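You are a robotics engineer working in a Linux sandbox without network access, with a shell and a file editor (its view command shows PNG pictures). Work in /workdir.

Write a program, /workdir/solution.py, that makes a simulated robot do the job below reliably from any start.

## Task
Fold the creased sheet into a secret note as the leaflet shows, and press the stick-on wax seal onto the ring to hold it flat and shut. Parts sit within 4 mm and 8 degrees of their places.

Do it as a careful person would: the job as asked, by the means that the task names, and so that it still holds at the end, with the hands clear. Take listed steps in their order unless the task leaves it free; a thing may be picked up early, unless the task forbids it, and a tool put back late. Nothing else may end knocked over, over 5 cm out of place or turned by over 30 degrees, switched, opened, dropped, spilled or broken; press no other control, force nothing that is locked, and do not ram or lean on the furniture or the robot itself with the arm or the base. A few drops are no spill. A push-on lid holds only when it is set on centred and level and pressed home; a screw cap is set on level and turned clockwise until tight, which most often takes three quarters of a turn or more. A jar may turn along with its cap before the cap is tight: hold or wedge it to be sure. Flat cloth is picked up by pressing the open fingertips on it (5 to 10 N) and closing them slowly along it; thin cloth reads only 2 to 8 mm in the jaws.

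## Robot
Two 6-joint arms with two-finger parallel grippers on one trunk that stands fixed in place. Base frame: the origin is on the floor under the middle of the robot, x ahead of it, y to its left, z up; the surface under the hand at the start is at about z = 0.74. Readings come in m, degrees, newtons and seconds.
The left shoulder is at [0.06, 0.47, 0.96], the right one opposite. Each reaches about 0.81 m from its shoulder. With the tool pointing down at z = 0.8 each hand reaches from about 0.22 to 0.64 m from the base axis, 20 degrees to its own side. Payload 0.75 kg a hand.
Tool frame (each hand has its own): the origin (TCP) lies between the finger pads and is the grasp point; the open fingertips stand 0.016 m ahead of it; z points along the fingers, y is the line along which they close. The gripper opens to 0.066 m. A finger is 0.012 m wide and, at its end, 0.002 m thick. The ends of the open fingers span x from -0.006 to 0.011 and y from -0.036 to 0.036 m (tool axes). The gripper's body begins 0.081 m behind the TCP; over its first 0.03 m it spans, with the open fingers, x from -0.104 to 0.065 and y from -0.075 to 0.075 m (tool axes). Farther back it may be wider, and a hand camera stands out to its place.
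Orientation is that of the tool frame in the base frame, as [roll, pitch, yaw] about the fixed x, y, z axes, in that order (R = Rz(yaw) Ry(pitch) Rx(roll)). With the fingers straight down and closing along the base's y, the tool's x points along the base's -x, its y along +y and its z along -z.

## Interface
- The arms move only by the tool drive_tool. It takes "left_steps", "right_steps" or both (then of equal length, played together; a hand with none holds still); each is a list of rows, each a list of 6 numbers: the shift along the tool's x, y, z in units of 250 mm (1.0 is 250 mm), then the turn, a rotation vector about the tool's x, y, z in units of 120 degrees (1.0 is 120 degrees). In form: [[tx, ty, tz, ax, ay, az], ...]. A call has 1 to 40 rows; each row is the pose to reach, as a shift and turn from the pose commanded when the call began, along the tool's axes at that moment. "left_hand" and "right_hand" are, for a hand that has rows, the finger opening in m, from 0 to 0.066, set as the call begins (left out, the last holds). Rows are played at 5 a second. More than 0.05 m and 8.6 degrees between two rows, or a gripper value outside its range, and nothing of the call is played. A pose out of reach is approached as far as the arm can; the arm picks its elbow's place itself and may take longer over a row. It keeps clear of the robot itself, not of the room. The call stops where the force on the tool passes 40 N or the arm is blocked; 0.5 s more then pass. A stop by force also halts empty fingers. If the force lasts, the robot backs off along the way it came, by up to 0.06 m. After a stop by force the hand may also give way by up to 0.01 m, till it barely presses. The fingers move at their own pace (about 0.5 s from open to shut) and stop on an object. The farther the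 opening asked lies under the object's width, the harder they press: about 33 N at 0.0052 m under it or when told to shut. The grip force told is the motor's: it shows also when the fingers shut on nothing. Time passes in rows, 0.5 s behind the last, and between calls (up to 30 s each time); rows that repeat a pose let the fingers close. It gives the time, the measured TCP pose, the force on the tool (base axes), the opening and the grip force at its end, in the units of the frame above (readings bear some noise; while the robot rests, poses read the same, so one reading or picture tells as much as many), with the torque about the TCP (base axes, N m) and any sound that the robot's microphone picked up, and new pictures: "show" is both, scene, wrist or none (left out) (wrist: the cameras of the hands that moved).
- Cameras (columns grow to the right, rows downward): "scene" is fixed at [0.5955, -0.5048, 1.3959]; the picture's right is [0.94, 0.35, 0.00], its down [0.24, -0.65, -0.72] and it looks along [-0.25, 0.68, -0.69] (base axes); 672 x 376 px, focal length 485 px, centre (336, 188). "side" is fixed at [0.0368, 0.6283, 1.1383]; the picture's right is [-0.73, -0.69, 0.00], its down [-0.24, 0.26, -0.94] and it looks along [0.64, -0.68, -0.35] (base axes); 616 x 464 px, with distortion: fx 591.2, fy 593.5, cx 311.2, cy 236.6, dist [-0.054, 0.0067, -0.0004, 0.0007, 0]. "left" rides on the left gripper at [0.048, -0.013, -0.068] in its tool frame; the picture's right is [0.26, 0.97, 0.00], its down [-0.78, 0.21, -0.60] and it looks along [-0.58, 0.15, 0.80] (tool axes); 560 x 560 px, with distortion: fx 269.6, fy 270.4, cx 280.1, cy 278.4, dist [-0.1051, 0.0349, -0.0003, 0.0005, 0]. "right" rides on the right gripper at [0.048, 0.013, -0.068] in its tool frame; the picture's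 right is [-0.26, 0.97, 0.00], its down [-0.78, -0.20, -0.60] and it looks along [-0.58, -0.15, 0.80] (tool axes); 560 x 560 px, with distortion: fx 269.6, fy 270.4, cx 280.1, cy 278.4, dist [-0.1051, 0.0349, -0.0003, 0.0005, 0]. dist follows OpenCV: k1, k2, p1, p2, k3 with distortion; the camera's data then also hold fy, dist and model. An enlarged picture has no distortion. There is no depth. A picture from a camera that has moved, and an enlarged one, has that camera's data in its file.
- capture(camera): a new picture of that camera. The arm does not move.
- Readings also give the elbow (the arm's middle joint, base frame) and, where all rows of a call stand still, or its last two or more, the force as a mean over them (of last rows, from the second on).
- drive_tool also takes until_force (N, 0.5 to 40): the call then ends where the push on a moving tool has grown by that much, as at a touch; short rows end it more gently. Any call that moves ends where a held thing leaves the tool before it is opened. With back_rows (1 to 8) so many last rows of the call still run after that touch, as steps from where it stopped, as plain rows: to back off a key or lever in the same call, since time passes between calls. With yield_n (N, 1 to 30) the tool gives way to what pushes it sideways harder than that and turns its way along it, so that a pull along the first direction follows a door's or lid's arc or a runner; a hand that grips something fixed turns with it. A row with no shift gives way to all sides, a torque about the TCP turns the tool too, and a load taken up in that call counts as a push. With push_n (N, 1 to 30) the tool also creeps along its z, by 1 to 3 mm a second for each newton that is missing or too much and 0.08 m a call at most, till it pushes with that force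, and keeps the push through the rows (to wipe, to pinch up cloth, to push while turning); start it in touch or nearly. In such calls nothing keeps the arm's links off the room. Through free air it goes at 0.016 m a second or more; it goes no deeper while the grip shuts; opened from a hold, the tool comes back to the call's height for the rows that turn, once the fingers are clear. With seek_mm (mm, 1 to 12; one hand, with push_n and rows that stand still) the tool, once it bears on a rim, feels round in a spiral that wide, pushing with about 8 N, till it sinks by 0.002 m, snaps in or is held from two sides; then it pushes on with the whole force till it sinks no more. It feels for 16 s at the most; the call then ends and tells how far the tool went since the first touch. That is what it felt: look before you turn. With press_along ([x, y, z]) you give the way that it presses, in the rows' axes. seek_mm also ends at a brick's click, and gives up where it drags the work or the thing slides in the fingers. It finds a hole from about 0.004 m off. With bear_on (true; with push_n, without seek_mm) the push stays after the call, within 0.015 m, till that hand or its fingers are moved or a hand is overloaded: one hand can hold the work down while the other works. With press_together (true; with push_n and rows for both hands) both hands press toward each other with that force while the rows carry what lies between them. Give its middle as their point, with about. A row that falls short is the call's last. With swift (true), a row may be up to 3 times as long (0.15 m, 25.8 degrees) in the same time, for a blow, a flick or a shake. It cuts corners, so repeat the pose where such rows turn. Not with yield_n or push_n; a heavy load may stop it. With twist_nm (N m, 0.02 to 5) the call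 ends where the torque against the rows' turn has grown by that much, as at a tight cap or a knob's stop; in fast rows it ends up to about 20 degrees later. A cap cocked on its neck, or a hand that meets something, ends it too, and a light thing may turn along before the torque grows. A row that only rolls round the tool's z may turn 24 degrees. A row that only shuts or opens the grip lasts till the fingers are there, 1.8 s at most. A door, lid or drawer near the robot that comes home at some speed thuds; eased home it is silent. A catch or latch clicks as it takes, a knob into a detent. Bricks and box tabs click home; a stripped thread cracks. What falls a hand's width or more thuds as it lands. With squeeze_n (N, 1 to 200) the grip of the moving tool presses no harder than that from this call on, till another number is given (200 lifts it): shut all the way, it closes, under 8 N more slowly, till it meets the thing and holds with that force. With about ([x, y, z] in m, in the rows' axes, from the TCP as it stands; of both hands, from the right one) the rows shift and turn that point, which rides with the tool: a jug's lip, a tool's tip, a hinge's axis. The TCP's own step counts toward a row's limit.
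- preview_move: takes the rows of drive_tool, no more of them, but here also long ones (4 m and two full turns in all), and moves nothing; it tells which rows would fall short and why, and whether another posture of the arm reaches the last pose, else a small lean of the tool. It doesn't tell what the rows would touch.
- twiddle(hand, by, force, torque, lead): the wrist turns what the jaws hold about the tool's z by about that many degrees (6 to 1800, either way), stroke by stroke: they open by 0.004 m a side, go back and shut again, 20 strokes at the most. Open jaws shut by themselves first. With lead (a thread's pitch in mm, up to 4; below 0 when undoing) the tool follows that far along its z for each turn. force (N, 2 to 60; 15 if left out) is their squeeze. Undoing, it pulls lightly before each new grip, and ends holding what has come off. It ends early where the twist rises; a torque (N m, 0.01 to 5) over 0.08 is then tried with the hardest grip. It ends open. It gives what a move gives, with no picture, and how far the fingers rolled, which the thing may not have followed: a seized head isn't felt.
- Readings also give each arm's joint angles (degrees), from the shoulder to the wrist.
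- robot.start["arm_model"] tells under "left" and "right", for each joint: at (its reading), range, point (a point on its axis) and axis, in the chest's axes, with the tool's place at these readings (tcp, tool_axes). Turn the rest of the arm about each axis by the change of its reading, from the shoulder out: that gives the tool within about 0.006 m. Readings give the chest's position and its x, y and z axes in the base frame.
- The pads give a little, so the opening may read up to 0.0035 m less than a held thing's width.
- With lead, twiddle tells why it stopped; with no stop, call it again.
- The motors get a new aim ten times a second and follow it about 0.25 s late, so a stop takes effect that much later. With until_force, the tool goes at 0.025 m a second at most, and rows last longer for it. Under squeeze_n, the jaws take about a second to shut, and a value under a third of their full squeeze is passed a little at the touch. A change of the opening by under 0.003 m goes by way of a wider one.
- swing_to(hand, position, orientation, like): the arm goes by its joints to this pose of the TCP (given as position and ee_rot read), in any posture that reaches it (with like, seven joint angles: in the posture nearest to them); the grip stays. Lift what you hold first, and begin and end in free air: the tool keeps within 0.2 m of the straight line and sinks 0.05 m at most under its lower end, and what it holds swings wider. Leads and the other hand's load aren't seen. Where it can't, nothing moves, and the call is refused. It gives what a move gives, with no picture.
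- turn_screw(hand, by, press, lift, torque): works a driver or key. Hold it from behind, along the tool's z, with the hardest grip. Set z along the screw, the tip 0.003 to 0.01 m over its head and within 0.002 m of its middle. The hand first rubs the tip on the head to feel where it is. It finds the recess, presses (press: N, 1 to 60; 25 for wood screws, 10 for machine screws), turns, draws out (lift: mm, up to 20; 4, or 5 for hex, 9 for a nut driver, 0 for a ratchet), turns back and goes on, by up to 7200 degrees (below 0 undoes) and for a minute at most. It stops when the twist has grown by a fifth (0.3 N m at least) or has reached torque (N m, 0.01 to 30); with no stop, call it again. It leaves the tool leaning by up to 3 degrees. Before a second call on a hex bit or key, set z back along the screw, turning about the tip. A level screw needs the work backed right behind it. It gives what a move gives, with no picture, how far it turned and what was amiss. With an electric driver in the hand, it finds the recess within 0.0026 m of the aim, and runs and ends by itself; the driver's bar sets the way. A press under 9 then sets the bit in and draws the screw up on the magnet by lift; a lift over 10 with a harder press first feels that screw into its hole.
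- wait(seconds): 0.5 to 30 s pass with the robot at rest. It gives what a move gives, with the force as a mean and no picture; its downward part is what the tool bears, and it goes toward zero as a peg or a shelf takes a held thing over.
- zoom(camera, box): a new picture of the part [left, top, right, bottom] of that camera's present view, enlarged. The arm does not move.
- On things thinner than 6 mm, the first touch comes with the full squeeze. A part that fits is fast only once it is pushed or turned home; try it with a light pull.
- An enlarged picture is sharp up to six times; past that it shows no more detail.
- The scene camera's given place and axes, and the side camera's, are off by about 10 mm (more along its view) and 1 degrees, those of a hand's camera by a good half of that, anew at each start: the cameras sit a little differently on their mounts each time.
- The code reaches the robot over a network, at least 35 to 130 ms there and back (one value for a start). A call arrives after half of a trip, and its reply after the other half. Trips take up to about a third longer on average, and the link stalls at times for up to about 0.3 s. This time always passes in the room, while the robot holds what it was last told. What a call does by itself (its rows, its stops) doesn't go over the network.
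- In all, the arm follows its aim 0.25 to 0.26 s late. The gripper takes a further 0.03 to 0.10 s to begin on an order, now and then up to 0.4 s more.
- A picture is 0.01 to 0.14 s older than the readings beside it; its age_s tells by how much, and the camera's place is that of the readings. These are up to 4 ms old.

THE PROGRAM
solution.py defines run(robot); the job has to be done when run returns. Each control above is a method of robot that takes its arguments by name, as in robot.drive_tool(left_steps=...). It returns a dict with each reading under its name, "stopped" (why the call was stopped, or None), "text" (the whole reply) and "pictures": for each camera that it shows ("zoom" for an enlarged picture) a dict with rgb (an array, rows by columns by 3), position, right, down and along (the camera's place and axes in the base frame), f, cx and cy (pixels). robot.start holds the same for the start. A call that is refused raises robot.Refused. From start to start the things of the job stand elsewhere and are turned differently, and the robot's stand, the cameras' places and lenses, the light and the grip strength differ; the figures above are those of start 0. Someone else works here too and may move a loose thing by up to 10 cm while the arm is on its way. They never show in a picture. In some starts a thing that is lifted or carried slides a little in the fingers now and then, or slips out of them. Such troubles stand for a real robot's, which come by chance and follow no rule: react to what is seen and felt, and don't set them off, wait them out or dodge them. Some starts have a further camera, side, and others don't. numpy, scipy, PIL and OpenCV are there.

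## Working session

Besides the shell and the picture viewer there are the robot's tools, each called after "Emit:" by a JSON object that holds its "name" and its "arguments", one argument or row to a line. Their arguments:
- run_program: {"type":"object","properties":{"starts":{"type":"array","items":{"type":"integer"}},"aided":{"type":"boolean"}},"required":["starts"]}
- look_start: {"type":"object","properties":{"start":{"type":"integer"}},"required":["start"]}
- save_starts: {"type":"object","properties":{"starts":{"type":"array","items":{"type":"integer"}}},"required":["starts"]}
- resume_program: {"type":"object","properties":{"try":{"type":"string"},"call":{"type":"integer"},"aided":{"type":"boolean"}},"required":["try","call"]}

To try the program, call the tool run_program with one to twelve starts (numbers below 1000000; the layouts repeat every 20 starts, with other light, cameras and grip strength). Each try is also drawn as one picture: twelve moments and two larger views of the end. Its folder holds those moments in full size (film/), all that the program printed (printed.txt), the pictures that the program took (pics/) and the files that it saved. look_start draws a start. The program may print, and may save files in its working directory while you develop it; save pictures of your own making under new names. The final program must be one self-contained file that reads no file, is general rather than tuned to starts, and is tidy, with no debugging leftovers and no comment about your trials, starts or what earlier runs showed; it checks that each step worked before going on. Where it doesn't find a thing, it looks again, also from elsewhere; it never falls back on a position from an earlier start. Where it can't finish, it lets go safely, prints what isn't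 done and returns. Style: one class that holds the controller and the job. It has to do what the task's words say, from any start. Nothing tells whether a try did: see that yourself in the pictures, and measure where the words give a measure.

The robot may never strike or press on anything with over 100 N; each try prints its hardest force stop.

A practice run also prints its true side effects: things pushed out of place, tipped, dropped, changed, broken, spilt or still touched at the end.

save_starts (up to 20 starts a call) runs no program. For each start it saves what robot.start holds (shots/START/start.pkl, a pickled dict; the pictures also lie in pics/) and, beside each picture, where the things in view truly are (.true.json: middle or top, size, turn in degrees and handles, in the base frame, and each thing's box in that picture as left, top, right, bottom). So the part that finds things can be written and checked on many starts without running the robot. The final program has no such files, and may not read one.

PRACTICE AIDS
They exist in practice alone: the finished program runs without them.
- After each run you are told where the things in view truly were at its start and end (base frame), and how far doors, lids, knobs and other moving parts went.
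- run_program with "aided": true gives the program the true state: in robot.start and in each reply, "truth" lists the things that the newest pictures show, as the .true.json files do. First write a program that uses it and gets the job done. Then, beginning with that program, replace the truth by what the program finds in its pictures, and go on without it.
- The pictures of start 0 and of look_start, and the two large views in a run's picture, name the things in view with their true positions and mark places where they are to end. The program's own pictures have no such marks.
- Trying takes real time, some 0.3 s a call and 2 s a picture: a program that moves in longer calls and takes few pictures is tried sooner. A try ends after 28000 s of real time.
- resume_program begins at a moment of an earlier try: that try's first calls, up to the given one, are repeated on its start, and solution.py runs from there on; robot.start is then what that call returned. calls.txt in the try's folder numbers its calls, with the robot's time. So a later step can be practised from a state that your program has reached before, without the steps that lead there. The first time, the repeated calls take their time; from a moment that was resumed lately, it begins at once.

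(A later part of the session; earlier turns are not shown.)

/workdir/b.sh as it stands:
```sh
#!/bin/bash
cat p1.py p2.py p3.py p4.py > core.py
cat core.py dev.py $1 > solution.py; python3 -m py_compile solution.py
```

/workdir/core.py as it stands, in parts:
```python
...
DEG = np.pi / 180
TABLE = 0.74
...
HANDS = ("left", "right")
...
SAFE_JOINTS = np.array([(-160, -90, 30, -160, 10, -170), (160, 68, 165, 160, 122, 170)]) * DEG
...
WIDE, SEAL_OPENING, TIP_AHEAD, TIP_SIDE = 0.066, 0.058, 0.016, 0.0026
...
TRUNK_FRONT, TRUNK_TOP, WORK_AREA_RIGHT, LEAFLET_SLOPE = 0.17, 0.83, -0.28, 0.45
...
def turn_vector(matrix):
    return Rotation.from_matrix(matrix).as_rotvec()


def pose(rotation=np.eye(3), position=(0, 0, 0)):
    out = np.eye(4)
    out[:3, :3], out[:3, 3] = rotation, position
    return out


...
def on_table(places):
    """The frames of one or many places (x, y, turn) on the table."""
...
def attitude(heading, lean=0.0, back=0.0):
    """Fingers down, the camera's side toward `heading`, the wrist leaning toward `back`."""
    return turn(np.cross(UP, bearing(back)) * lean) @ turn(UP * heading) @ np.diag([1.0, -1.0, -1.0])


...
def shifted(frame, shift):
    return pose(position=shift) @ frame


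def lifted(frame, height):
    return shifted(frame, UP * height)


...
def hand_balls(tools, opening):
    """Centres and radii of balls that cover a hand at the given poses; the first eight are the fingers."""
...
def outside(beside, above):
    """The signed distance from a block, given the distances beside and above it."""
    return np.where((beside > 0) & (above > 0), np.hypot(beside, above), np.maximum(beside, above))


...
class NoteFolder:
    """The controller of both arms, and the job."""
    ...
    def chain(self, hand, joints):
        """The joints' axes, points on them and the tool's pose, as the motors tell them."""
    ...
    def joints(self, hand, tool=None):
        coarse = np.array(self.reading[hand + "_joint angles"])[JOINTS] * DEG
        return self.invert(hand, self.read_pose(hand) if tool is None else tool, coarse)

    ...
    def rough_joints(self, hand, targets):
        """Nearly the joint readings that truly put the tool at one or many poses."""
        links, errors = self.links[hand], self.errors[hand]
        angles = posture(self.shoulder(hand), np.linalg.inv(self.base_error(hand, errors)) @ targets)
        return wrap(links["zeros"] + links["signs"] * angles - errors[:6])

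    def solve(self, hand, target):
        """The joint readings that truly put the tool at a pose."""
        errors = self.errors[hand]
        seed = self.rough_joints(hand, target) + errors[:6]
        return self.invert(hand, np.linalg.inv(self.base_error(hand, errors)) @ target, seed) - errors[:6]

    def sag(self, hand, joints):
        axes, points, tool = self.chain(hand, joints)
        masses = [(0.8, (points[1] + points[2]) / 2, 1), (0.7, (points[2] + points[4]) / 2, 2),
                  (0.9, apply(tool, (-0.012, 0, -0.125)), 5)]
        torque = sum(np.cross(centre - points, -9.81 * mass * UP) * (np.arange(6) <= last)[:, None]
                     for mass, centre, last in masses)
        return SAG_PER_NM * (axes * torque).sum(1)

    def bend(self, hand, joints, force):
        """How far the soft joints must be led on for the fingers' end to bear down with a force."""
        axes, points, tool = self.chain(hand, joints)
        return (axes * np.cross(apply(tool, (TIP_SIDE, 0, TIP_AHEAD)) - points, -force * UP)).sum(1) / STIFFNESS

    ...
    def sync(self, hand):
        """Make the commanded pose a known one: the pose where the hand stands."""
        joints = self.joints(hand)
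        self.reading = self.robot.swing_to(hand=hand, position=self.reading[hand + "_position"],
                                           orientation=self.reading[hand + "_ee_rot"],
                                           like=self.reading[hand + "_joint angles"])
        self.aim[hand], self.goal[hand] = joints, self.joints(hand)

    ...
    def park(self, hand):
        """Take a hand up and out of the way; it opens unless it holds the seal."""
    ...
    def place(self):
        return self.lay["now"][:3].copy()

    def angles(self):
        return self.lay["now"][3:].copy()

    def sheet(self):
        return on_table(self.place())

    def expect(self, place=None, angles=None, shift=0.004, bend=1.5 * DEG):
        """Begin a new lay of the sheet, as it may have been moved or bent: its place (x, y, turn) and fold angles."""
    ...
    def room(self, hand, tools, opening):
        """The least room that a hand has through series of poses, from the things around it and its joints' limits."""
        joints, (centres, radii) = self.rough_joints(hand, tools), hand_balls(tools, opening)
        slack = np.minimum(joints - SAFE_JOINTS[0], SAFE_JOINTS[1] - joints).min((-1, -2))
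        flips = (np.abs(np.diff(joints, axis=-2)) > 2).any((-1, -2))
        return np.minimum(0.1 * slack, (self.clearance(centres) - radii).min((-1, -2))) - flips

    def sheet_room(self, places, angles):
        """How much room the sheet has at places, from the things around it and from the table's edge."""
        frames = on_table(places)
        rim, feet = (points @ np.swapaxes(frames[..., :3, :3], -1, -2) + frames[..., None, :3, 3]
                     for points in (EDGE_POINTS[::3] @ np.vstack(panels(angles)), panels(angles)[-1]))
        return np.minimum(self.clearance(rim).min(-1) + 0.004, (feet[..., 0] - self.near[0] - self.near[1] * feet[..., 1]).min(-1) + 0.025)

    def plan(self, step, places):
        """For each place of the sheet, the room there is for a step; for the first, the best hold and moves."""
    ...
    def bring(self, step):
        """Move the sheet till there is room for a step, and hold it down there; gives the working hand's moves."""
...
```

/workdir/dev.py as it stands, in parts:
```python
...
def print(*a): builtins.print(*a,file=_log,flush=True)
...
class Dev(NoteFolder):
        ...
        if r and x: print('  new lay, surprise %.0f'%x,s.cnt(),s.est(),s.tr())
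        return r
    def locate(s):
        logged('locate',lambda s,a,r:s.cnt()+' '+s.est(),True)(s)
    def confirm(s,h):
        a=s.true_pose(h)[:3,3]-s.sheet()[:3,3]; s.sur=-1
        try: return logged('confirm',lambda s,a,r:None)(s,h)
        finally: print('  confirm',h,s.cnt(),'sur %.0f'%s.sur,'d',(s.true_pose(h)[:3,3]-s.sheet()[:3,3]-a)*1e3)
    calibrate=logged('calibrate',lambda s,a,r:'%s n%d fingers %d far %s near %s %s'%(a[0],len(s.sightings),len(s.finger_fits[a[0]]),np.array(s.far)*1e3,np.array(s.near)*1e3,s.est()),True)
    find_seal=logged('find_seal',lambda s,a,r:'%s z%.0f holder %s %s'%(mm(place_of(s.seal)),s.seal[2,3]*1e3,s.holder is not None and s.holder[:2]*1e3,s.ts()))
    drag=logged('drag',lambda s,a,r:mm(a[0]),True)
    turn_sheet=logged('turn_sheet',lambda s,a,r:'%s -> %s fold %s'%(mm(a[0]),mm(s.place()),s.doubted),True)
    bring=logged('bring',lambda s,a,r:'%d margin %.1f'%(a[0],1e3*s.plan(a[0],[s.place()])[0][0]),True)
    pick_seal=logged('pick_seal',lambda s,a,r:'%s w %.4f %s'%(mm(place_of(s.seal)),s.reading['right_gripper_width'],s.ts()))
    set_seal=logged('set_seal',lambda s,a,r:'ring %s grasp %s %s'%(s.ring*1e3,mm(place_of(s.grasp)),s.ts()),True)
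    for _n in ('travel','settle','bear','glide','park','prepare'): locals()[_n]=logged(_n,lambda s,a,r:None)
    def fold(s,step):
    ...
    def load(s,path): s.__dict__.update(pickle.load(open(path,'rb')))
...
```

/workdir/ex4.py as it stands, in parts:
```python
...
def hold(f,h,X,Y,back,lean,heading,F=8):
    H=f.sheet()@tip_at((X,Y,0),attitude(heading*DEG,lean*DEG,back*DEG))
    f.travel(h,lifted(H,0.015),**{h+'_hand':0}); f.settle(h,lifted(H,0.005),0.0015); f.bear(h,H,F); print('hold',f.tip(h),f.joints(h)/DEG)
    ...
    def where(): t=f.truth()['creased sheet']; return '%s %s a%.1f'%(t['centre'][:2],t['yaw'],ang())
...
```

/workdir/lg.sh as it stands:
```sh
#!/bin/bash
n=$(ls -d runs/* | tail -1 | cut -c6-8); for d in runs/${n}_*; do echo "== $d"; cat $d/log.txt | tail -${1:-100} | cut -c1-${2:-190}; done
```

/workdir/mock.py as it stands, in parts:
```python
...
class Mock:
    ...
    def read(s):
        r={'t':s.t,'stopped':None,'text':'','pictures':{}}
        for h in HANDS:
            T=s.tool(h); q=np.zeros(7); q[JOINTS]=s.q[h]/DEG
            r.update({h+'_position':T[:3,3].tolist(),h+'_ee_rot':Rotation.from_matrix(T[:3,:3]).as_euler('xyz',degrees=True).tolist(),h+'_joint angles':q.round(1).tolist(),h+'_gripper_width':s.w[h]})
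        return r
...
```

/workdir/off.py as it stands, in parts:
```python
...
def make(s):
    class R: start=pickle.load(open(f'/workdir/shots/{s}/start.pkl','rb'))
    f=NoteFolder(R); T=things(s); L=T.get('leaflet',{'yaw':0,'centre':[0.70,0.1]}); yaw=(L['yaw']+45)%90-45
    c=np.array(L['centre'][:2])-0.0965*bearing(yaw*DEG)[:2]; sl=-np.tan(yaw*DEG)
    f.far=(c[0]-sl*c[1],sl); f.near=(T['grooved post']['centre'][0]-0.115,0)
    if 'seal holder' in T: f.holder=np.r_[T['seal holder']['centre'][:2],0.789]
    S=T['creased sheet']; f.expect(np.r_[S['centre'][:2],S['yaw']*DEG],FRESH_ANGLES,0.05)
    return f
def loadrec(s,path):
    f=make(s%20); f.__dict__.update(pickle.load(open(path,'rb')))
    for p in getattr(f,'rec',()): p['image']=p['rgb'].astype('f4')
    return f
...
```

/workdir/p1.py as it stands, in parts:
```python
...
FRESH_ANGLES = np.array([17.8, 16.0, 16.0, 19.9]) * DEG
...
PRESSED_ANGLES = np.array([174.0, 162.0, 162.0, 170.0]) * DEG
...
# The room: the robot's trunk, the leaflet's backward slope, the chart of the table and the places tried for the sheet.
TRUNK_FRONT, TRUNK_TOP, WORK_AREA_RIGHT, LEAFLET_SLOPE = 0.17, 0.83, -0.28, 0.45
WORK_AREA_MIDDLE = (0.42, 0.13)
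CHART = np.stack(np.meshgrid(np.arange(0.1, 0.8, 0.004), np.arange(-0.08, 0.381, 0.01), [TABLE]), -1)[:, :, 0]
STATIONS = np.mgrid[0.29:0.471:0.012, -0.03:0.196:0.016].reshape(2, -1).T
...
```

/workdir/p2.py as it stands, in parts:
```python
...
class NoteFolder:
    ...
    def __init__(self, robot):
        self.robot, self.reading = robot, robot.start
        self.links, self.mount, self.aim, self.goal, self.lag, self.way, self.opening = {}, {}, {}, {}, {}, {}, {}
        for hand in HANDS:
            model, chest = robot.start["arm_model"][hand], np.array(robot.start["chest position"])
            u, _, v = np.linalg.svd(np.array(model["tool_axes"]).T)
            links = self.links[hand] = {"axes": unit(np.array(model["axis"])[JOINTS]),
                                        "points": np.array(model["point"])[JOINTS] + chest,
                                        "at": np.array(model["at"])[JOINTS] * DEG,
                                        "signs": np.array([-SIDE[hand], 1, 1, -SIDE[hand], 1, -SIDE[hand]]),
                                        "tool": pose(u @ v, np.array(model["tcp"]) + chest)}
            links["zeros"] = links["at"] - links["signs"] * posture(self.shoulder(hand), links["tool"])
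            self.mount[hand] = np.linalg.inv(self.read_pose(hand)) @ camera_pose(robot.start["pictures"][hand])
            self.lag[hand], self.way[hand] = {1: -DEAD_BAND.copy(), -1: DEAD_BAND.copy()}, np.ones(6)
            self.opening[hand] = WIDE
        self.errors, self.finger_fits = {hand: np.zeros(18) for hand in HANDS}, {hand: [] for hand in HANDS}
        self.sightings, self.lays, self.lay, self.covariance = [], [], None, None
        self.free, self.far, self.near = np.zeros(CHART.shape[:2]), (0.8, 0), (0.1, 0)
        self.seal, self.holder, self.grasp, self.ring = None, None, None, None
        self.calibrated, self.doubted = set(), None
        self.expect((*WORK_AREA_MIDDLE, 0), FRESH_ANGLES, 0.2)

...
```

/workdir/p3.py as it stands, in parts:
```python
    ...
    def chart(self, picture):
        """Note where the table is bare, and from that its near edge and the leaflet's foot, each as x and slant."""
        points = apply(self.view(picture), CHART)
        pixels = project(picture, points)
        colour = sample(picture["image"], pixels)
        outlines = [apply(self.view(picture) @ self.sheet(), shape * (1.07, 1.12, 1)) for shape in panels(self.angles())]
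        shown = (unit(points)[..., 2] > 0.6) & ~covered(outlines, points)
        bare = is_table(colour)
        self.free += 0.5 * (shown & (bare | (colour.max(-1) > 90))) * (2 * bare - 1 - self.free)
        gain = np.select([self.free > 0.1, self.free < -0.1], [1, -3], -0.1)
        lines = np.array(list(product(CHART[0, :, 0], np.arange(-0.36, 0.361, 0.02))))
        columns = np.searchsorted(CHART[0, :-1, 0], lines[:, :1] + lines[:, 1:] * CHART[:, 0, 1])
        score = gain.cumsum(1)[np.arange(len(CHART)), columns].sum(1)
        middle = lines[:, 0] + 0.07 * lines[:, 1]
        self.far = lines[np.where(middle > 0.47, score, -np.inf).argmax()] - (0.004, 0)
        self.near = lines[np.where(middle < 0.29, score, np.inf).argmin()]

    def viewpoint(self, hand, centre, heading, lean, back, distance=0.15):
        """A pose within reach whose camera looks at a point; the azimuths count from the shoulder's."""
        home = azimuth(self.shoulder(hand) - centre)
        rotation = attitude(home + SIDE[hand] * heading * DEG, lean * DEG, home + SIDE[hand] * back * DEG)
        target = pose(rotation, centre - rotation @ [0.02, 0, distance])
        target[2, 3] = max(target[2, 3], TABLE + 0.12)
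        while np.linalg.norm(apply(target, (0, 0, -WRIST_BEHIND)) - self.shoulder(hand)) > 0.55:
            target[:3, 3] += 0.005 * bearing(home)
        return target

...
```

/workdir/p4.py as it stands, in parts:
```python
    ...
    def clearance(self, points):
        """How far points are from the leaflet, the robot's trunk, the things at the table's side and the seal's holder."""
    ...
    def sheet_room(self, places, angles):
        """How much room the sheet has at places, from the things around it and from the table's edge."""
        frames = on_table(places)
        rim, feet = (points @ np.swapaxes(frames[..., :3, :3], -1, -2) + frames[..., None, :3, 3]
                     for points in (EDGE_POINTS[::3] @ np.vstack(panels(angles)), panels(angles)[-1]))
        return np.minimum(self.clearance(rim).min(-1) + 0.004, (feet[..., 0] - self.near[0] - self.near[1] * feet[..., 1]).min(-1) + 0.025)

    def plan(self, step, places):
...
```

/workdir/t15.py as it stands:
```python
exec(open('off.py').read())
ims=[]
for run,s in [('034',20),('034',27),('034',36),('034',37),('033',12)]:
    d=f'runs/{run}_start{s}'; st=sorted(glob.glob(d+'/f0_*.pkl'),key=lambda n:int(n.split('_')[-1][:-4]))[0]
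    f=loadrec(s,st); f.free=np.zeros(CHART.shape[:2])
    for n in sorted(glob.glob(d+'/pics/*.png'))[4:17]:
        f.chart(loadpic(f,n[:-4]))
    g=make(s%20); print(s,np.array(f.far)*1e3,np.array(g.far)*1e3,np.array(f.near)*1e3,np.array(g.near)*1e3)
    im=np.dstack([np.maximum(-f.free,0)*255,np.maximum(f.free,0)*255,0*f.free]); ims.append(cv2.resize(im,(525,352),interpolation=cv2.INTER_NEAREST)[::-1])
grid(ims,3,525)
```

View /workdir/pics/m.png

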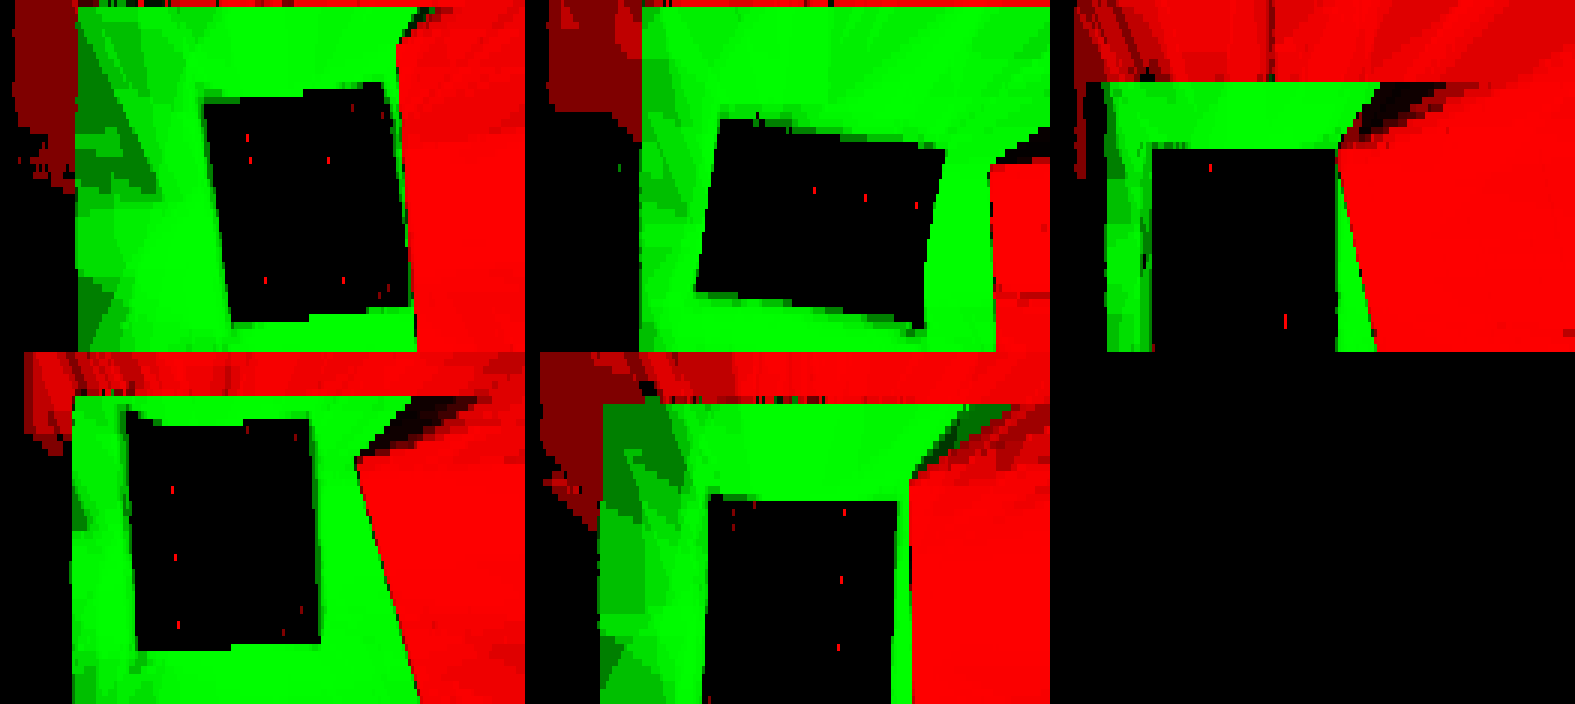

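```bash
cd /workdir; python3 - <<'E'
s=open('p3.py').read()
a=s.index("        gain = np.select("); b=s.index("    def viewpoint(")
s=s[:a]+'''        table, xs, ys = self.free > 0.1, CHART[0, :, 0], CHART[:, 0, 1]
        self.near, self.left = xs[np.argmax(table.sum(0) >= 5)], ys[::-1][np.argmax(table.sum(1)[::-1] >= 12)]
        rows = np.flatnonzero(ys < 0.145)
        gain = np.select([table, self.free < -0.1], [1, -3], 0.05).cumsum(1)
        lines = np.array(list(product(xs[xs > 0.47], np.arange(-0.36, 0.361, 0.02))))
        columns = np.searchsorted(xs[:-1], lines[:, :1] + lines[:, 1:] * ys[rows])
        self.far = lines[gain[rows, columns].sum(1).argmax()] - (0.004, 0)

'''+s[b:]
s=s.replace("and from that its near edge and the leaflet's foot, each as x and slant.","and from that its near and left edges and the leaflet's foot (x and slant).")
open('p3.py','w').write(s)
s=open('p2.py').read()
s=s.replace("self.free, self.far, self.near = np.zeros(CHART.shape[:2]), (0.8, 0), (0.1, 0)","self.free, self.far, self.near, self.left = np.zeros(CHART.shape[:2]), (0.8, 0), 0.1, 0.5")
open('p2.py','w').write(s)
s=open('p1.py').read()
s=s.replace("np.arange(-0.08, 0.381, 0.01)","np.arange(-0.08, 0.441, 0.01)")
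open('p1.py','w').write(s)
s=open('p4.py').read()
s=s.replace('''        return np.minimum(self.clearance(rim).min(-1) + 0.004, (feet[..., 0] - self.near[0] - self.near[1] * feet[..., 1]).min(-1) + 0.025)
''','''        inside = np.minimum(feet[..., 0] - self.near, self.left - feet[..., 1])
        return np.minimum(self.clearance(rim).min(-1) + 0.004, inside.min(-1) + 0.02)
''')
open('p4.py','w').write(s)
s=open('off.py').read()
s=s.replace("f.near=(T['grooved post']['centre'][0]-0.115,0)","f.near=T['grooved post']['centre'][0]-0.115; f.left=0.3 if s!=5 else 0.42")
s=s.replace("    for p in getattr(f,'rec',())","    if np.ndim(f.near): f.near=make(s%20).near\n    for p in getattr(f,'rec',())")
open('off.py','w').write(s)
s=open('dev.py').read()
s=s.replace("far %s near %s %s'%(a[0],len(s.sightings),len(s.finger_fits[a[0]]),np.array(s.far)*1e3,np.array(s.near)*1e3,","far %s near/left %s %s'%(a[0],len(s.sightings),len(s.finger_fits[a[0]]),np.array(s.far)*1e3,np.array([s.near,s.left])*1e3,")
open('dev.py','w').write(s)
E
./b.sh; sed -i 's/np.array(f.near)\*1e3,/f.near,f.left,/' t15.py; python3 t15.py; awk '$2>420 && $2<432' runs/034_start27/calls.txt | cut -c1-300
```

```text
20 [640. -80.] [639.2 -69.9] 0.2000000000000001 0.3799999999999997 200.0
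27 [716. -40.] [603.5  -0. ] 0.2520000000000001 0.3699999999999998 250.0
36 [ 508. -220.] [ 514.1 -194.4] 0.17200000000000007 0.2699999999999998 150.00000000000003
37 [ 628. -280.] [ 636.1 -286.7] 0.1960000000000001 0.3199999999999998 200.0
12 [604. -20.] [609.6 -17.5] 0.1960000000000001 0.3199999999999998 200.0
195 421.8 s drive_tool
196 422.8 s drive_tool
197 422.9 s capture
198 424.9 s drive_tool
199 425.9 s drive_tool
200 426.9 s drive_tool
201 428.6 s drive_tool
202 430.4 s drive_tool
203 431.3 s swing_to
```

```bash
cd /workdir; cat > ex5.py <<'E'

def run(robot):
    print(robot.start['text']); print({k:v for k,v in robot.start.items() if 'right' in k})
    print(pickle.load(open('/workdir/shots/7/start.pkl','rb'))['arm_model']['right'])
E
./b.sh ex5.py
```

```text
(no output)
```

Emit:
{"name": "resume_program", "arguments": {
  "try": "034_start27",
  "call": 201,
  "aided": true
}}

```text
start 27: the program ran to its end; ended at 429 s after 0 calls; force stops 0; side effects: wj note is still touched; wj note flap is still touched; picture: runs/035_start27/film.png
truly, at the start (base frame, m): creased sheet middle [0.48, 0.078, 0.74], turned 172.0 degrees; stick-on wax seal middle [0.493, -0.181, 0.787], turned -78.0 degrees; seal holder middle [0.523, -0.175, 0.762], turned -78.0 degrees; grooved post middle [0.365, -0.365, 0.785], turned 0.0 degrees; grooved post middle [0.43, -0.365, 0.785], turned 180.0 degrees; creased sheet right corner middle [0.377, 0.187, 0.751], turned to -16.0 degrees (shut -180.0, open 0.0); creased sheet hem middle [0.47, 0.008, 0.749], turned to 19.9 degrees (shut 180.0, open 0.0); grooved post middle [0.365, -0.43, 0.785], turned -90.0 degrees; grooved post middle [0.43, -0.43, 0.785], turned -90.0 degrees;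 creased sheet front flap middle [0.491, 0.154, 0.75], turned to 17.8 degrees (shut 180.0, open 0.0); post box roof middle [0.56, -0.395, 0.765], turned -90.0 degrees; creased sheet left corner middle [0.61, 0.154, 0.751], turned to -16.0 degrees (shut -180.0, open 0.0)
truly, at the end (base frame, m): creased sheet middle [0.332, 0.175, 0.74], turned 4.0 degrees; stick-on wax seal middle [0.493, -0.181, 0.787], turned -78.0 degrees; creased sheet left corner middle [0.238, 0.149, 0.746], turned to -161.6 degrees (shut -180.0, open 0.0); creased sheet front flap middle [0.333, 0.16, 0.741], turned to 180.1 degrees (shut 180.0, open 0.0); creased sheet hem middle [0.327, 0.247, 0.749], turned to 19.4 degrees (shut 180.0, open 0.0); creased sheet right corner middle [0.449, 0.185, 0.745], turned to -15.9 degrees (shut -180.0, open 0.0); seal holder middle [0.523, -0.175, 0.762], turned -78.0 degrees
truly, parts that move: creased sheet right corner turns from -180 (shut) to 0 (open) degrees: -16 at the start, -16 to -15.9 on the way, -15.9 at the end; creased sheet hem turns from 180 (shut) to 0 (open) degrees: 19.9 at the start, 19.2 to 19.9 on the way, 19.4 at the end; creased sheet front flap turns from 180 (shut) to 0 (open) degrees: 17.8 at the start, 17.8 to 180.1 on the way, 180.1 at the end; creased sheet left corner turns from -180 (shut) to 0 (open) degrees: -16 at the start, -180.1 to -16 on the way, -161.6 at the end
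```

```bash
cd /workdir; cat runs/035_start27/log.txt | cut -c1-1500; cat > t16.py <<'E'
exec(open('off.py').read())
f=loadrec(27,'runs/034_start27/f2_440.pkl'); f.near=0.148
m,(hold,lift,press)=f.plan(2,[np.array([.342,.174,4*DEG])]); T=on_table([.342,.174,4*DEG])@hold[1]
j=f.solve('right',T); print(m,j/DEG,f.bend('right',j,8)/DEG,f.sag('right',j)/DEG,hold[1][:3,3])
E
python3 t16.py
```

```text
t: 428.6
left_position: [0.3095, 0.3161, 0.9613]
left_ee_rot: [178.8, -2.0, 179.2]
left_contact_force: [3.0, -2.6, -1.6]
left_torque: [-0.05, -0.12, -0.01]
left_gripper_width: 0.0659
left_grasp_force: 0.1
left_joint angles: [31.6, -7.5, 0.0, 117.8, 0.0, 72.1, 30.8]
left_elbow: [0.078, 0.4577, 1.2679]
right_position: [0.2787, 0.1396, 0.7572]
right_ee_rot: [174.8, 36.8, -131.0]
right_contact_force: [-0.7, -1.3, 13.0]
right_torque: [0.15, 0.07, 0.04]
right_gripper_width: 0.0
right_grasp_force: 21.4
right_joint angles: [73.1, 55.3, 0.0, 68.2, -24.9, 22.4, 42.5]
right_elbow: [0.143, -0.2026, 1.0811]
right hand out of reach, approached as far as the arm can: row 5 (row 5: the arm would meet the robot's body; short by 0.007 m and 1.0 degrees)
right joints allow a turn about the tool's z of: [110.0, 0.0]
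chest position: [0.0001, -0.0001, 0.9601]
chest axes: [[1.0, 0.0, 0.0001], [0.0, 1.0, 0.0001], [-0.0001, -0.0001, 1.0]]
{'right_position': [0.2787, 0.1396, 0.7572], 'right_ee_rot': [174.8, 36.8, -131.0], 'right_contact_force': [-0.7, -1.3, 13.0], 'right_torque': [0.15, 0.07, 0.04], 'right_gripper_width': 0.0, 'right_grasp_force': 21.4, 'right_joint angles': [73.1, 55.3, 0.0, 68.2, -24.9, 22.4, 42.5], 'right_elbow': [0.143, -0.2026, 1.0811], 'right hand out of reach, approached as far as the arm can': "row 5 (row 5: the arm would meet the robot's body; short by 0.007 m and 1.0 degrees)", "right joints allow a turn about the tool's z of": [110.0, 0.0]}
{'at': [51.48, 13.8, 0.0, 77.27, -0.02, 89.95, 51.22], 'range': [[-175.0, 175.0], [-104.0, 70.0], [0.0, 0.0], [2.0, 178.0], [-175.0, 175.0], [-105.0, 126.0], [-175.0, 175.0]], 'point': [[0.06, -0.47, -0.048], [0.06, -0.47, 0.0], [0.06, -0.47, 0.0], [0.1406, -0.3688, 0.2771], [0.2651, -0.2123, 0.2734], [0.3274, -0.1341, 0.2716], [0.3262, -0.1356, 0.1668]], 'axis': [[0.0, 0.0, 1.0], [-0.7824, 0.6228, 0.0], [0.0, 0.0, 0.0], [-0.7824, 0.6228, 0.0], [0.6227, 0.7823, -0.0187], [-0.7824, 0.6228, -0.0003], [-0.0109, -0.0142, -0.9998]], 'slides': [False, False, False, False, False, False, False], 'tcp': [0.3253, -0.1369, 0.0718], 'tool_axes': [[-0.9999, -0.0038, 0.0101], [-0.0039, 0.9999, -0.0141], [-0.0101, -0.0142, -0.9998]]}
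[0.] [ 73.1  55.4  68.4 -25.4  21.9  43. ] [ 0.   1.1  0.8  1.3  1.3 -0. ] [0.  1.3 0.5 0.  0.1 0. ] [-0.1 -0.   0. ]
```

```bash
cd /workdir; cat > ex5.py <<'E'

import re
def run(robot):
    f=Dev(robot); out=[]; rng=np.random.default_rng(0)
    for hand in HANDS:
        f.sync(hand); f.park(hand)
    for hand in HANDS:
      here=f.chain(hand,f.aim[hand])[2]; n=0
      while n<70:
        R=attitude(rng.uniform(-np.pi,np.pi),rng.uniform(0,48)*DEG,rng.uniform(-np.pi,np.pi)); y=rng.uniform(-0.1,0.2); z=TABLE+rng.choice([0.012,0.03,0.06])
        P=np.array([pose(R,(x,y,z)) for x in np.arange(0.36,0.13,-0.007)])
        j=f.rough_joints(hand,P)
        if np.minimum(j-SAFE_JOINTS[0],SAFE_JOINTS[1]-j)[:22].min()<0.03 or np.abs(np.diff(j,axis=0)).max()>0.5: continue
        j0=f.joints(hand); j1=f.rough_joints(hand,lifted(P[0],0.1)); pre=[f.chain(hand,q)[2] for q in np.linspace(j0,j1,7)[1:]]
        rel=[np.linalg.inv(here)@p for p in [*pre,*P]]
        steps=[np.r_[r[:3,3]/.25,turn_vector(r[:3,:3])/(120*DEG)].tolist() for r in rel]
        try: t=robot.preview_move(**{hand+'_steps':steps})['text']
        except robot.Refused as e: t='REF '+str(e)
        out.append((hand,P,t)); n+=1
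    pickle.dump(out,open('out.pkl','wb'))
    for o in out[:3]: print(o[2][:600])
E
./b.sh ex5.py
```

```text
(no output)
```

Emit:
{"name": "run_program", "arguments": {
  "starts": [7],
  "aided": true
}}

```text
start 7: the program ran to its end; ended at 18 s after 144 calls; force stops 0; side effects: none; picture: runs/036_start7/film.png
truly, at the start (base frame, m): creased sheet middle [0.48, 0.078, 0.74], turned 172.0 degrees; stick-on wax seal middle [0.493, -0.181, 0.787], turned -78.0 degrees; creased sheet right corner middle [0.377, 0.187, 0.751], turned to -16.0 degrees (shut -180.0, open 0.0); creased sheet front flap middle [0.491, 0.154, 0.75], turned to 17.8 degrees (shut 180.0, open 0.0); creased sheet hem middle [0.47, 0.008, 0.749], turned to 19.9 degrees (shut 180.0, open 0.0); seal holder middle [0.523, -0.175, 0.762], turned -78.0 degrees; grooved post middle [0.365, -0.365, 0.785], turned 0.0 degrees; grooved post middle [0.43, -0.365, 0.785], turned 180.0 degrees; grooved post middle [0.365, -0.43, 0.785], turned -90.0 degrees; creased sheet left corner middle [0.61, 0.154, 0.751], turned to -16.0 degrees (shut -180.0, open 0.0); grooved post middle [0.43, -0.43, 0.785], turned -90.0 degrees
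truly, at the end (base frame, m): creased sheet middle [0.48, 0.078, 0.74], turned 172.0 degrees; stick-on wax seal middle [0.493, -0.181, 0.787], turned -78.0 degrees; grooved post middle [0.365, -0.365, 0.785], turned 0.0 degrees; grooved post middle [0.43, -0.365, 0.785], turned 180.0 degrees; grooved post middle [0.365, -0.43, 0.785], turned -90.0 degrees; grooved post middle [0.43, -0.43, 0.785], turned -90.0 degrees; creased sheet right corner middle [0.377, 0.187, 0.751], turned to -16.0 degrees (shut -180.0, open 0.0); creased sheet front flap middle [0.491, 0.154, 0.75], turned to 17.8 degrees (shut 180.0, open 0.0); seal holder middle [0.523, -0.175, 0.762], turned -78.0 degrees; post box roof middle [0.56, -0.395, 0.765], turned -90.0 degrees; post box base middle [0.485, -0.57, 0.75], turned -90.0 degrees; creased sheet left corner middle [0.61, 0.154, 0.751], turned to -16.0 degrees (shut -180.0, open 0.0); creased sheet hem middle [0.47, 0.008, 0.749], turned to 19.9 degrees (shut 180.0, open 0.0)
truly, parts that move: creased sheet right corner turns from -180 (shut) to 0 (open) degrees: -16 at the start, -16 to -16 on the way, -16 at the end; creased sheet front flap turns from 180 (shut) to 0 (open) degrees: 17.8 at the start, 17.8 to 17.8 on the way, 17.8 at the end; creased sheet hem turns from 180 (shut) to 0 (open) degrees: 19.9 at the start, 19.9 to 19.9 on the way, 19.9 at the end; creased sheet left corner turns from -180 (shut) to 0 (open) degrees: -16 at the start, -16 to -16 on the way, -16 at the end
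```

```bash
cd /workdir; ./lg.sh 20 700
```

```text
== runs/036_start7
left hand would fall short: row 29, 30, 31, 32, 33, 34, 35, 36, 37, 38, 39 (row 29: the arm would meet the robot's body; short by 0.009 m and 0.0 degrees; no clear posture reaches the last pose from here)
left hand would fall short: row 19, 20, 21, 22, 23, 24, 25, 26, 27, 28, 29, 30, 31, 32, 33, 34, 35, 36, 37, 38, 39 (row 19: the arm would meet the robot's body; short by 0.004 m and 0.0 degrees; no clear posture reaches the last pose from here)
left hand would fall short: row 22, 23, 24, 25, 26, 27, 28, 29, 30, 31, 32, 33, 34, 35, 36, 37, 38, 39 (row 22: the arm would meet the robot's body; short by 0.008 m and 0.0 degrees; no clear posture reaches the last pose from here)
```

```bash
cd /workdir; cat > t17.py <<'E'
exec(open('off.py').read())
import re
f=make(7); D=[]
for hand,P,t in pickle.load(open('runs/036_start7/out.pkl','rb')):
    m=re.search(r"\(row (\d+): (.*?); short by ([\d.]+)",t)
    if not m: print('ok',t[:80]); continue
    k=int(m[1])-7
    if k<0 or 'body' not in m[2]: print(hand,k,m[2]); continue
    T=shifted(P[k],(float(m[3]),0,0)); D.append((hand,T))
    c,r=hand_balls(T,WIDE); cl=outside(c[:,0]-TRUNK_FRONT,c[:,2]-TRUNK_TOP)-r
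    if cl.min()>0.012: print(hand,'clear %.0f ball %d'%(cl.min()*1e3,cl.argmin()),T[:3,3]*1e3,f.rough_joints(hand,T)/DEG,'x',T[:3,0].round(2).tolist(),'z',T[:3,2].round(2).tolist())
pickle.dump(D,open('/tmp/D.pkl','wb'))
cl=[(outside(c[:,0]-TRUNK_FRONT,c[:,2]-TRUNK_TOP)-r).min()*1e3 for c,r in (hand_balls(T,WIDE) for h,T in D)]
print(np.sort(cl).round())
E
python3 t17.py | cut -c1-190 | tail -50
```

```text
left -1 joint 6 at its end (1 is at the shoulder)
left clear 13 ball 3 [248.  -82.4 800. ] [73.1 50.3 61.2 -6.4 58.5 -0.8] x [-0.22, 0.96, -0.17] z [0.14, -0.14, -0.98]
left clear 14 ball 2 [221.  -40.1 800. ] [ 68.4  41.4  79.2  14.1  51.  -90.8] x [0.86, 0.46, -0.21] z [-0.12, -0.22, -0.97]
left clear 13 ball 2 [218. 167. 800.] [ 65.9  15.9 125.4 -10.3  35.2  58.7] x [-0.96, 0.26, -0.12] z [0.12, -0.02, -0.99]
left clear 14 ball 4 [200.  178.7 800. ] [ 47.5  28.4 113.   30.8  66.3  33.6] x [-0.8, -0.08, 0.59] z [-0.59, -0.05, -0.81]
left clear 18 ball 3 [242.  -13.5 800. ] [ 73.   47.   67.6 -10.1  70.8  36.5] x [-0.76, 0.65, -0.02] z [0.13, 0.13, -0.98]
left -1 joint 6 at its end (1 is at the shoulder)
left clear 12 ball 2 [234.  183.1 800. ] [ 52.4  14.  129.9  21.7  30.2 -90.9] x [0.57, 0.79, -0.22] z [-0.07, -0.22, -0.97]
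left clear 13 ball 8 [241.   28.9 752. ] [67.2 43.5 84.7  1.5 54.5 17.6] x [-0.66, 0.75, 0.05] z [-0.04, 0.03, -1.0]
left clear 14 ball 7 [255.   68.4 800. ] [ 69.1  25.7 110.2 -22.5  30.6 147.3] x [-0.5, -0.87, 0.01] z [0.27, -0.17, -0.95]
left clear 13 ball 21 [221.  57. 752.] [ 64.6  38.8  95.   11.9  49.4 -95.2] x [0.87, 0.47, -0.15] z [-0.16, -0.03, -0.99]
left clear 17 ball 7 [229.  -46.8 800. ] [68.4 37.2 89.9 18.  32.1 80.9] x [-0.9, -0.4, 0.19] z [-0.02, -0.41, -0.91]
left clear 17 ball 19 [254.  129.8 800. ] [ 66.8  18.  125.9 -37.6  21.4  54.8] x [-0.64, 0.67, -0.37] z [0.33, -0.2, -0.92]
left clear 14 ball 6 [235.  160.7 800. ] [ 62.5  19.3 119.1  -5.3  41.6 112.2] x [-0.69, -0.72, -0.06] z [0.06, 0.03, -1.0]
left clear 13 ball 0 [203.  193.9 800. ] [ 52.4  34.8 102.5  16.2  80.8  37.6] x [-0.79, 0.01, 0.61] z [-0.58, 0.3, -0.76]
left clear 13 ball 8 [251.  56. 770.] [  57.8   30.2  114.    53.4   21.4 -100.3] x [0.33, 0.82, -0.46] z [-0.05, -0.47, -0.88]
left clear 13 ball 3 [206.  102.7 770. ] [  60.3   27.1  115.6   29.    34.8 -133.4] x [0.96, 0.15, -0.23] z [-0.19, -0.22, -0.96]
left clear 14 ball 2 [213.   77.6 770. ] [  60.3   30.8  108.6   29.1   39.4 -121.3] x [0.9, 0.32, -0.29] z [-0.23, -0.22, -0.95]
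left -2 joint 6 at its end (1 is at the shoulder)
left clear 12 ball 0 [202.  149.8 800. ] [ 52.5  27.6 110.6  28.   61.3  20.4] x [-0.85, 0.26, 0.46] z [-0.48, -0.05, -0.87]
right -2 joint 6 at its end (1 is at the shoulder)
right clear 14 ball 14 [251.  -15.5 770. ] [ 65.5  35.2  99.1   8.8  29.4 -19.6] x [-0.2, -0.93, -0.29] z [0.05, 0.29, -0.96]
right clear 16 ball 7 [235.  26. 770.] [ 67.8  43.1  82.1  10.   46.  -75.7] x [0.73, -0.66, -0.17] z [-0.06, 0.19, -0.98]
right -1 joint 6 at its end (1 is at the shoulder)
right clear 15 ball 19 [237.  -25.8 752. ] [ 59.7  35.8 116.4 109.7  22.3 -89.2] x [-0.72, -0.54, -0.43] z [-0.03, 0.65, -0.76]
right -1 joint 6 at its end (1 is at the shoulder)
right clear 14 ball 6 [215.   36.9 752. ] [  64.1   45.8   85.1   37.3   42.6 -116.9] x [0.84, -0.35, -0.41] z [-0.28, 0.36, -0.89]
right -1 joint 6 at its end (1 is at the shoulder)
right -1 joint 6 at its end (1 is at the shoulder)
right -1 joint 6 at its end (1 is at the shoulder)
right 0 joint 6 at its end (1 is at the shoulder)
right clear 17 ball 3 [240.  -50.5 770. ] [ 65.2  36.4  94.5   4.9  48.  113.5] x [-0.62, 0.78, 0.06] z [-0.05, 0.04, -1.0]
right clear 14 ball 7 [248.  -55.4 770. ] [67.2 37.  93.3 -4.6 50.2  3.9] x [-0.4, -0.91, 0.01] z [0.05, -0.03, -1.0]
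right clear 14 ball 14 [249.  -81.6 752. ] [  55.1   31.3  126.1  118.5   22.5 -110.3] x [-0.62, -0.6, -0.5] z [0.02, 0.62, -0.78]
right -1 joint 6 at its end (1 is at the shoulder)
right -1 joint 2 at its end (1 is at the shoulder)
right -2 joint 6 at its end (1 is at the shoulder)
right clear 15 ball 3 [242.    0.4 770. ] [ 68.9  44.5  78.4  -0.1  57.2 123.9] x [-0.57, 0.82, -0.0] z [0.0, -0.0, -1.0]
right -2 joint 6 at its end (1 is at the shoulder)
right -2 joint 6 at its end (1 is at the shoulder)
right -2 joint 6 at its end (1 is at the shoulder)
right -1 joint 6 at its end (1 is at the shoulder)
[-3. -1. -1. -1.  1.  1.  1.  1.  1.  2.  2.  2.  2.  2.  2.  3.  3.  4.  4.  4.  4.  4.  4.  4.  4.  5.  5.  5.  5.  6.  6.  6.  6.  6.  6.  6.  6.  6.  6.  6.  6.  6.
  7.  7.  7.  7.  7.  7.  7.  7.  7.  8.  8.  8.  8.  8.  8.  9.  9.  9.  9.  9.  9.  9.  9.  9.  9.  9.  9.  9.  9.  9. 10. 10. 10. 10. 10. 10. 10. 10. 10. 10. 11. 11.
 11. 11. 11. 11. 11. 11. 11. 11. 11. 12. 12. 12. 12. 12. 12. 12. 13. 13. 13. 13. 13. 13. 13. 14. 14. 14. 14. 14. 14. 14. 14. 14. 15. 15. 16. 17. 17. 17. 18.]
```

```bash
cd /workdir; sed -i 's/TRUNK_FRONT, TRUNK_TOP, WORK_AREA_RIGHT, LEAFLET_SLOPE = 0.17, 0.83,/TRUNK_FRONT, TRUNK_TOP, WORK_AREA_RIGHT, LEAFLET_SLOPE = 0.178, 0.84,/' p1.py; ./b.sh
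cat > psim.py <<'E'
exec(open('off.py').read())
LEFTS={0:.38,7:.37,16:.27,17:.32,12:.32,5:.42}
FARS={7:(.716,-.03),9:(.70,0),19:(.66,0)}
def mm(p): return '(%.0f %.0f %.0f)'%tuple(np.array(p)*[1e3,1e3,1/DEG])
class Sim(NoteFolder):
    def approach(s,hand,poses,opening):
        s.log.append('%s%.0f'%(hand[0],1e3*s.room(hand,s.sheet()@poses,opening))); return s.sheet()@poses
    def nop(s,*a,**k): pass
    bear=glide=settle=grip=rise=park=travel=confirm=nop
    def locate(s): s.log.append(mm(s.place())); s.doubted=None
    def loaded(s,h): return False
    def drag(s,g): s.log.append('drag'); NoteFolder.drag(s,g)
    def adjust(s,n=0): pass
def sim(s,rng=None):
    f=make(s); f.__class__=Sim; f.log=[]; f.left=LEFTS.get(s,.3); f.far=FARS.get(s,(f.far[0]-.006,f.far[1])); f.near=max(f.near,.172)
    if rng is not None:
        for k in range(50):
            p=f.place()+np.r_[rng.uniform(-.07,.07,2),rng.uniform(-.6,.6)]
            if f.sheet_room(p,FRESH_ANGLES)>0.004: f.expect(p); break
    f.log.append(mm(f.place())); t=time.time()
    try:
        for step in STEPS:
            f.bring(step); f.log.pop(); f.log.append('S%d:%.0f'%(step,f.plan(step,[f.place()])[0][0]*1e3))
            if step<4: f.expect(angles=np.where(np.arange(4)==step,PRESSED_ANGLES,f.angles()))
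    except RuntimeError as e: f.log.append('!! %s'%e)
    print(s,' '.join(f.log),'%.0fs'%(time.time()-t),flush=True); return f
if __name__=='__main__':
    for s in (list(map(int,sys.argv[1:])) or range(20)): sim(s%20,np.random.default_rng(s) if s>=20 else None)
E
(python3 psim.py 0 1 2 3 4 5 6 7 8 9 > /tmp/a.txt 2>&1 &  python3 psim.py 10 11 12 13 14 15 16 17 18 19 > /tmp/b.txt 2>&1; wait); cat /tmp/a.txt /tmp/b.txt | cut -c1-330
```

```text
<string>:1066: RuntimeWarning: divide by zero encountered in scalar divide
0 (486 108 97) l46 (422 34 54) drag l29 (422 34 54) drag l29 (422 34 54) drag l29 (422 34 54) drag l29 (422 34 54) drag l29 (422 34 54) drag l29 (422 34 54) drag l29 (422 34 54) !! there is no room for both hands 9s
1 (404 55 -58) l10 (362 66 0) S0:20 drag l38 (410 66 0) S1:18 drag l37 (338 114 0) S2:19 S3:20 drag l38 (338 18 0) S4:20 6s
2 (408 105 -143) drag l37 (374 162 -143) drag l38 (374 162 -143) drag l38 (374 162 -143) drag l38 (374 162 -143) drag l38 (374 162 -143) drag l38 (374 162 -143) drag l38 (374 162 -143) drag l38 (374 162 -143) !! there is no room for both hands 9s
3 (438 161 -94) l23 (398 50 0) S0:20 S1:18 drag l38 (362 66 0) S2:17 S3:20 drag l38 (350 18 0) S4:20 5s
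4 (398 91 -115) drag l37 (422 82 -115) drag l38 (422 82 -115) drag l38 (422 82 -115) drag l38 (422 82 -115) drag l38 (422 82 -115) drag l38 (422 82 -115) drag l38 (422 82 -115) drag l38 (422 82 -115) !! there is no room for both hands 9s
5 (427 241 -71) l24 (362 114 0) S0:18 drag l41 (410 82 0) S1:18 drag l38 (338 114 0) S2:19 S3:20 drag l38 (338 18 0) S4:20 6s
6 (410 28 -90) drag l26 (422 34 -90) l6 (362 34 0) S0:20 drag l40 (374 66 0) S1:14 drag l45 (338 50 0) S2:16 S3:20 S4:12 7s
7 (480 78 172) l31 (422 66 0) S0:18 S1:18 drag l37 (398 114 0) S2:17 S3:20 drag l15 (418 -4 0) S4:12 6s
8 (427 132 -112) drag l38 (434 98 -112) l6 (386 98 0) S0:18 S1:12 drag l38 (338 114 0) S2:18 S3:18 drag l36 (350 18 0) S4:20 6s
9 (424 106 -24) l35 (410 82 0) S0:18 S1:18 drag l42 (398 114 0) S2:17 S3:20 drag l15 (418 -4 0) S4:12 5s
10 (455 61 -50) l9 (422 34 -0) S0:11 S1:18 drag l29 (398 114 -0) S2:17 S3:20 drag l15 (418 -4 -0) S4:12 5s
11 (396 58 -110) drag l30 (422 50 -110) l21 (422 50 -0) S0:19 S1:18 drag l33 (350 130 -0) S2:19 S3:20 drag l36 (350 18 -0) S4:20 6s
12 (467 42 -92) l27 (398 50 -0) S0:19 S1:18 drag l36 (350 130 -0) S2:19 S3:20 drag l36 (350 18 -0) S4:20 5s
13 (416 124 -102) l5 (338 98 0) S0:18 drag l42 (398 82 0) S1:17 drag l38 (338 114 0) S2:18 S3:20 drag l38 (338 18 0) S4:20 6s
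14 (437 124 -96) l22 (362 114 0) S0:18 drag l42 (386 114 0) S1:12 drag l26 (338 178 0) S2:18 S3:18 drag l28 (347 58 0) drag l38 (350 18 0) S4:19 6s
15 (408 175 105) drag l35 (326 130 105) l16 (338 98 0) S0:20 drag l42 (386 66 0) S1:15 drag l43 (350 66 0) S2:16 S3:20 drag l40 (338 18 0) S4:20 7s
<string>:1066: RuntimeWarning: divide by zero encountered in scalar divide
16 (364 35 -91) drag r18 (410 -30 -91) drag r28 (410 -30 -91) drag r28 (410 -30 -91) drag r28 (410 -30 -91) drag r28 (410 -30 -91) drag r28 (410 -30 -91) drag r28 (410 -30 -91) drag r28 (410 -30 -91) !! there is no room for both hands 9s
17 (383 138 93) drag l42 (434 114 93) l24 (422 82 58) drag l37 (422 66 58) drag l37 (422 66 58) drag l37 (422 66 58) drag l37 (422 66 58) drag l37 (422 66 58) drag l37 (422 66 58) !! there is no room for both hands 9s
18 (367 74 -95) drag l44 (434 130 -95) l19 (338 98 -0) S0:20 drag l42 (398 114 -0) S1:17 S2:16 S3:20 drag l39 (338 18 -0) S4:20 7s
19 (412 103 9) drag l45 (362 98 9) S0:18 drag l45 (398 98 9) S1:11 S2:17 S3:20 drag l37 (350 18 9) S4:20 7s
```

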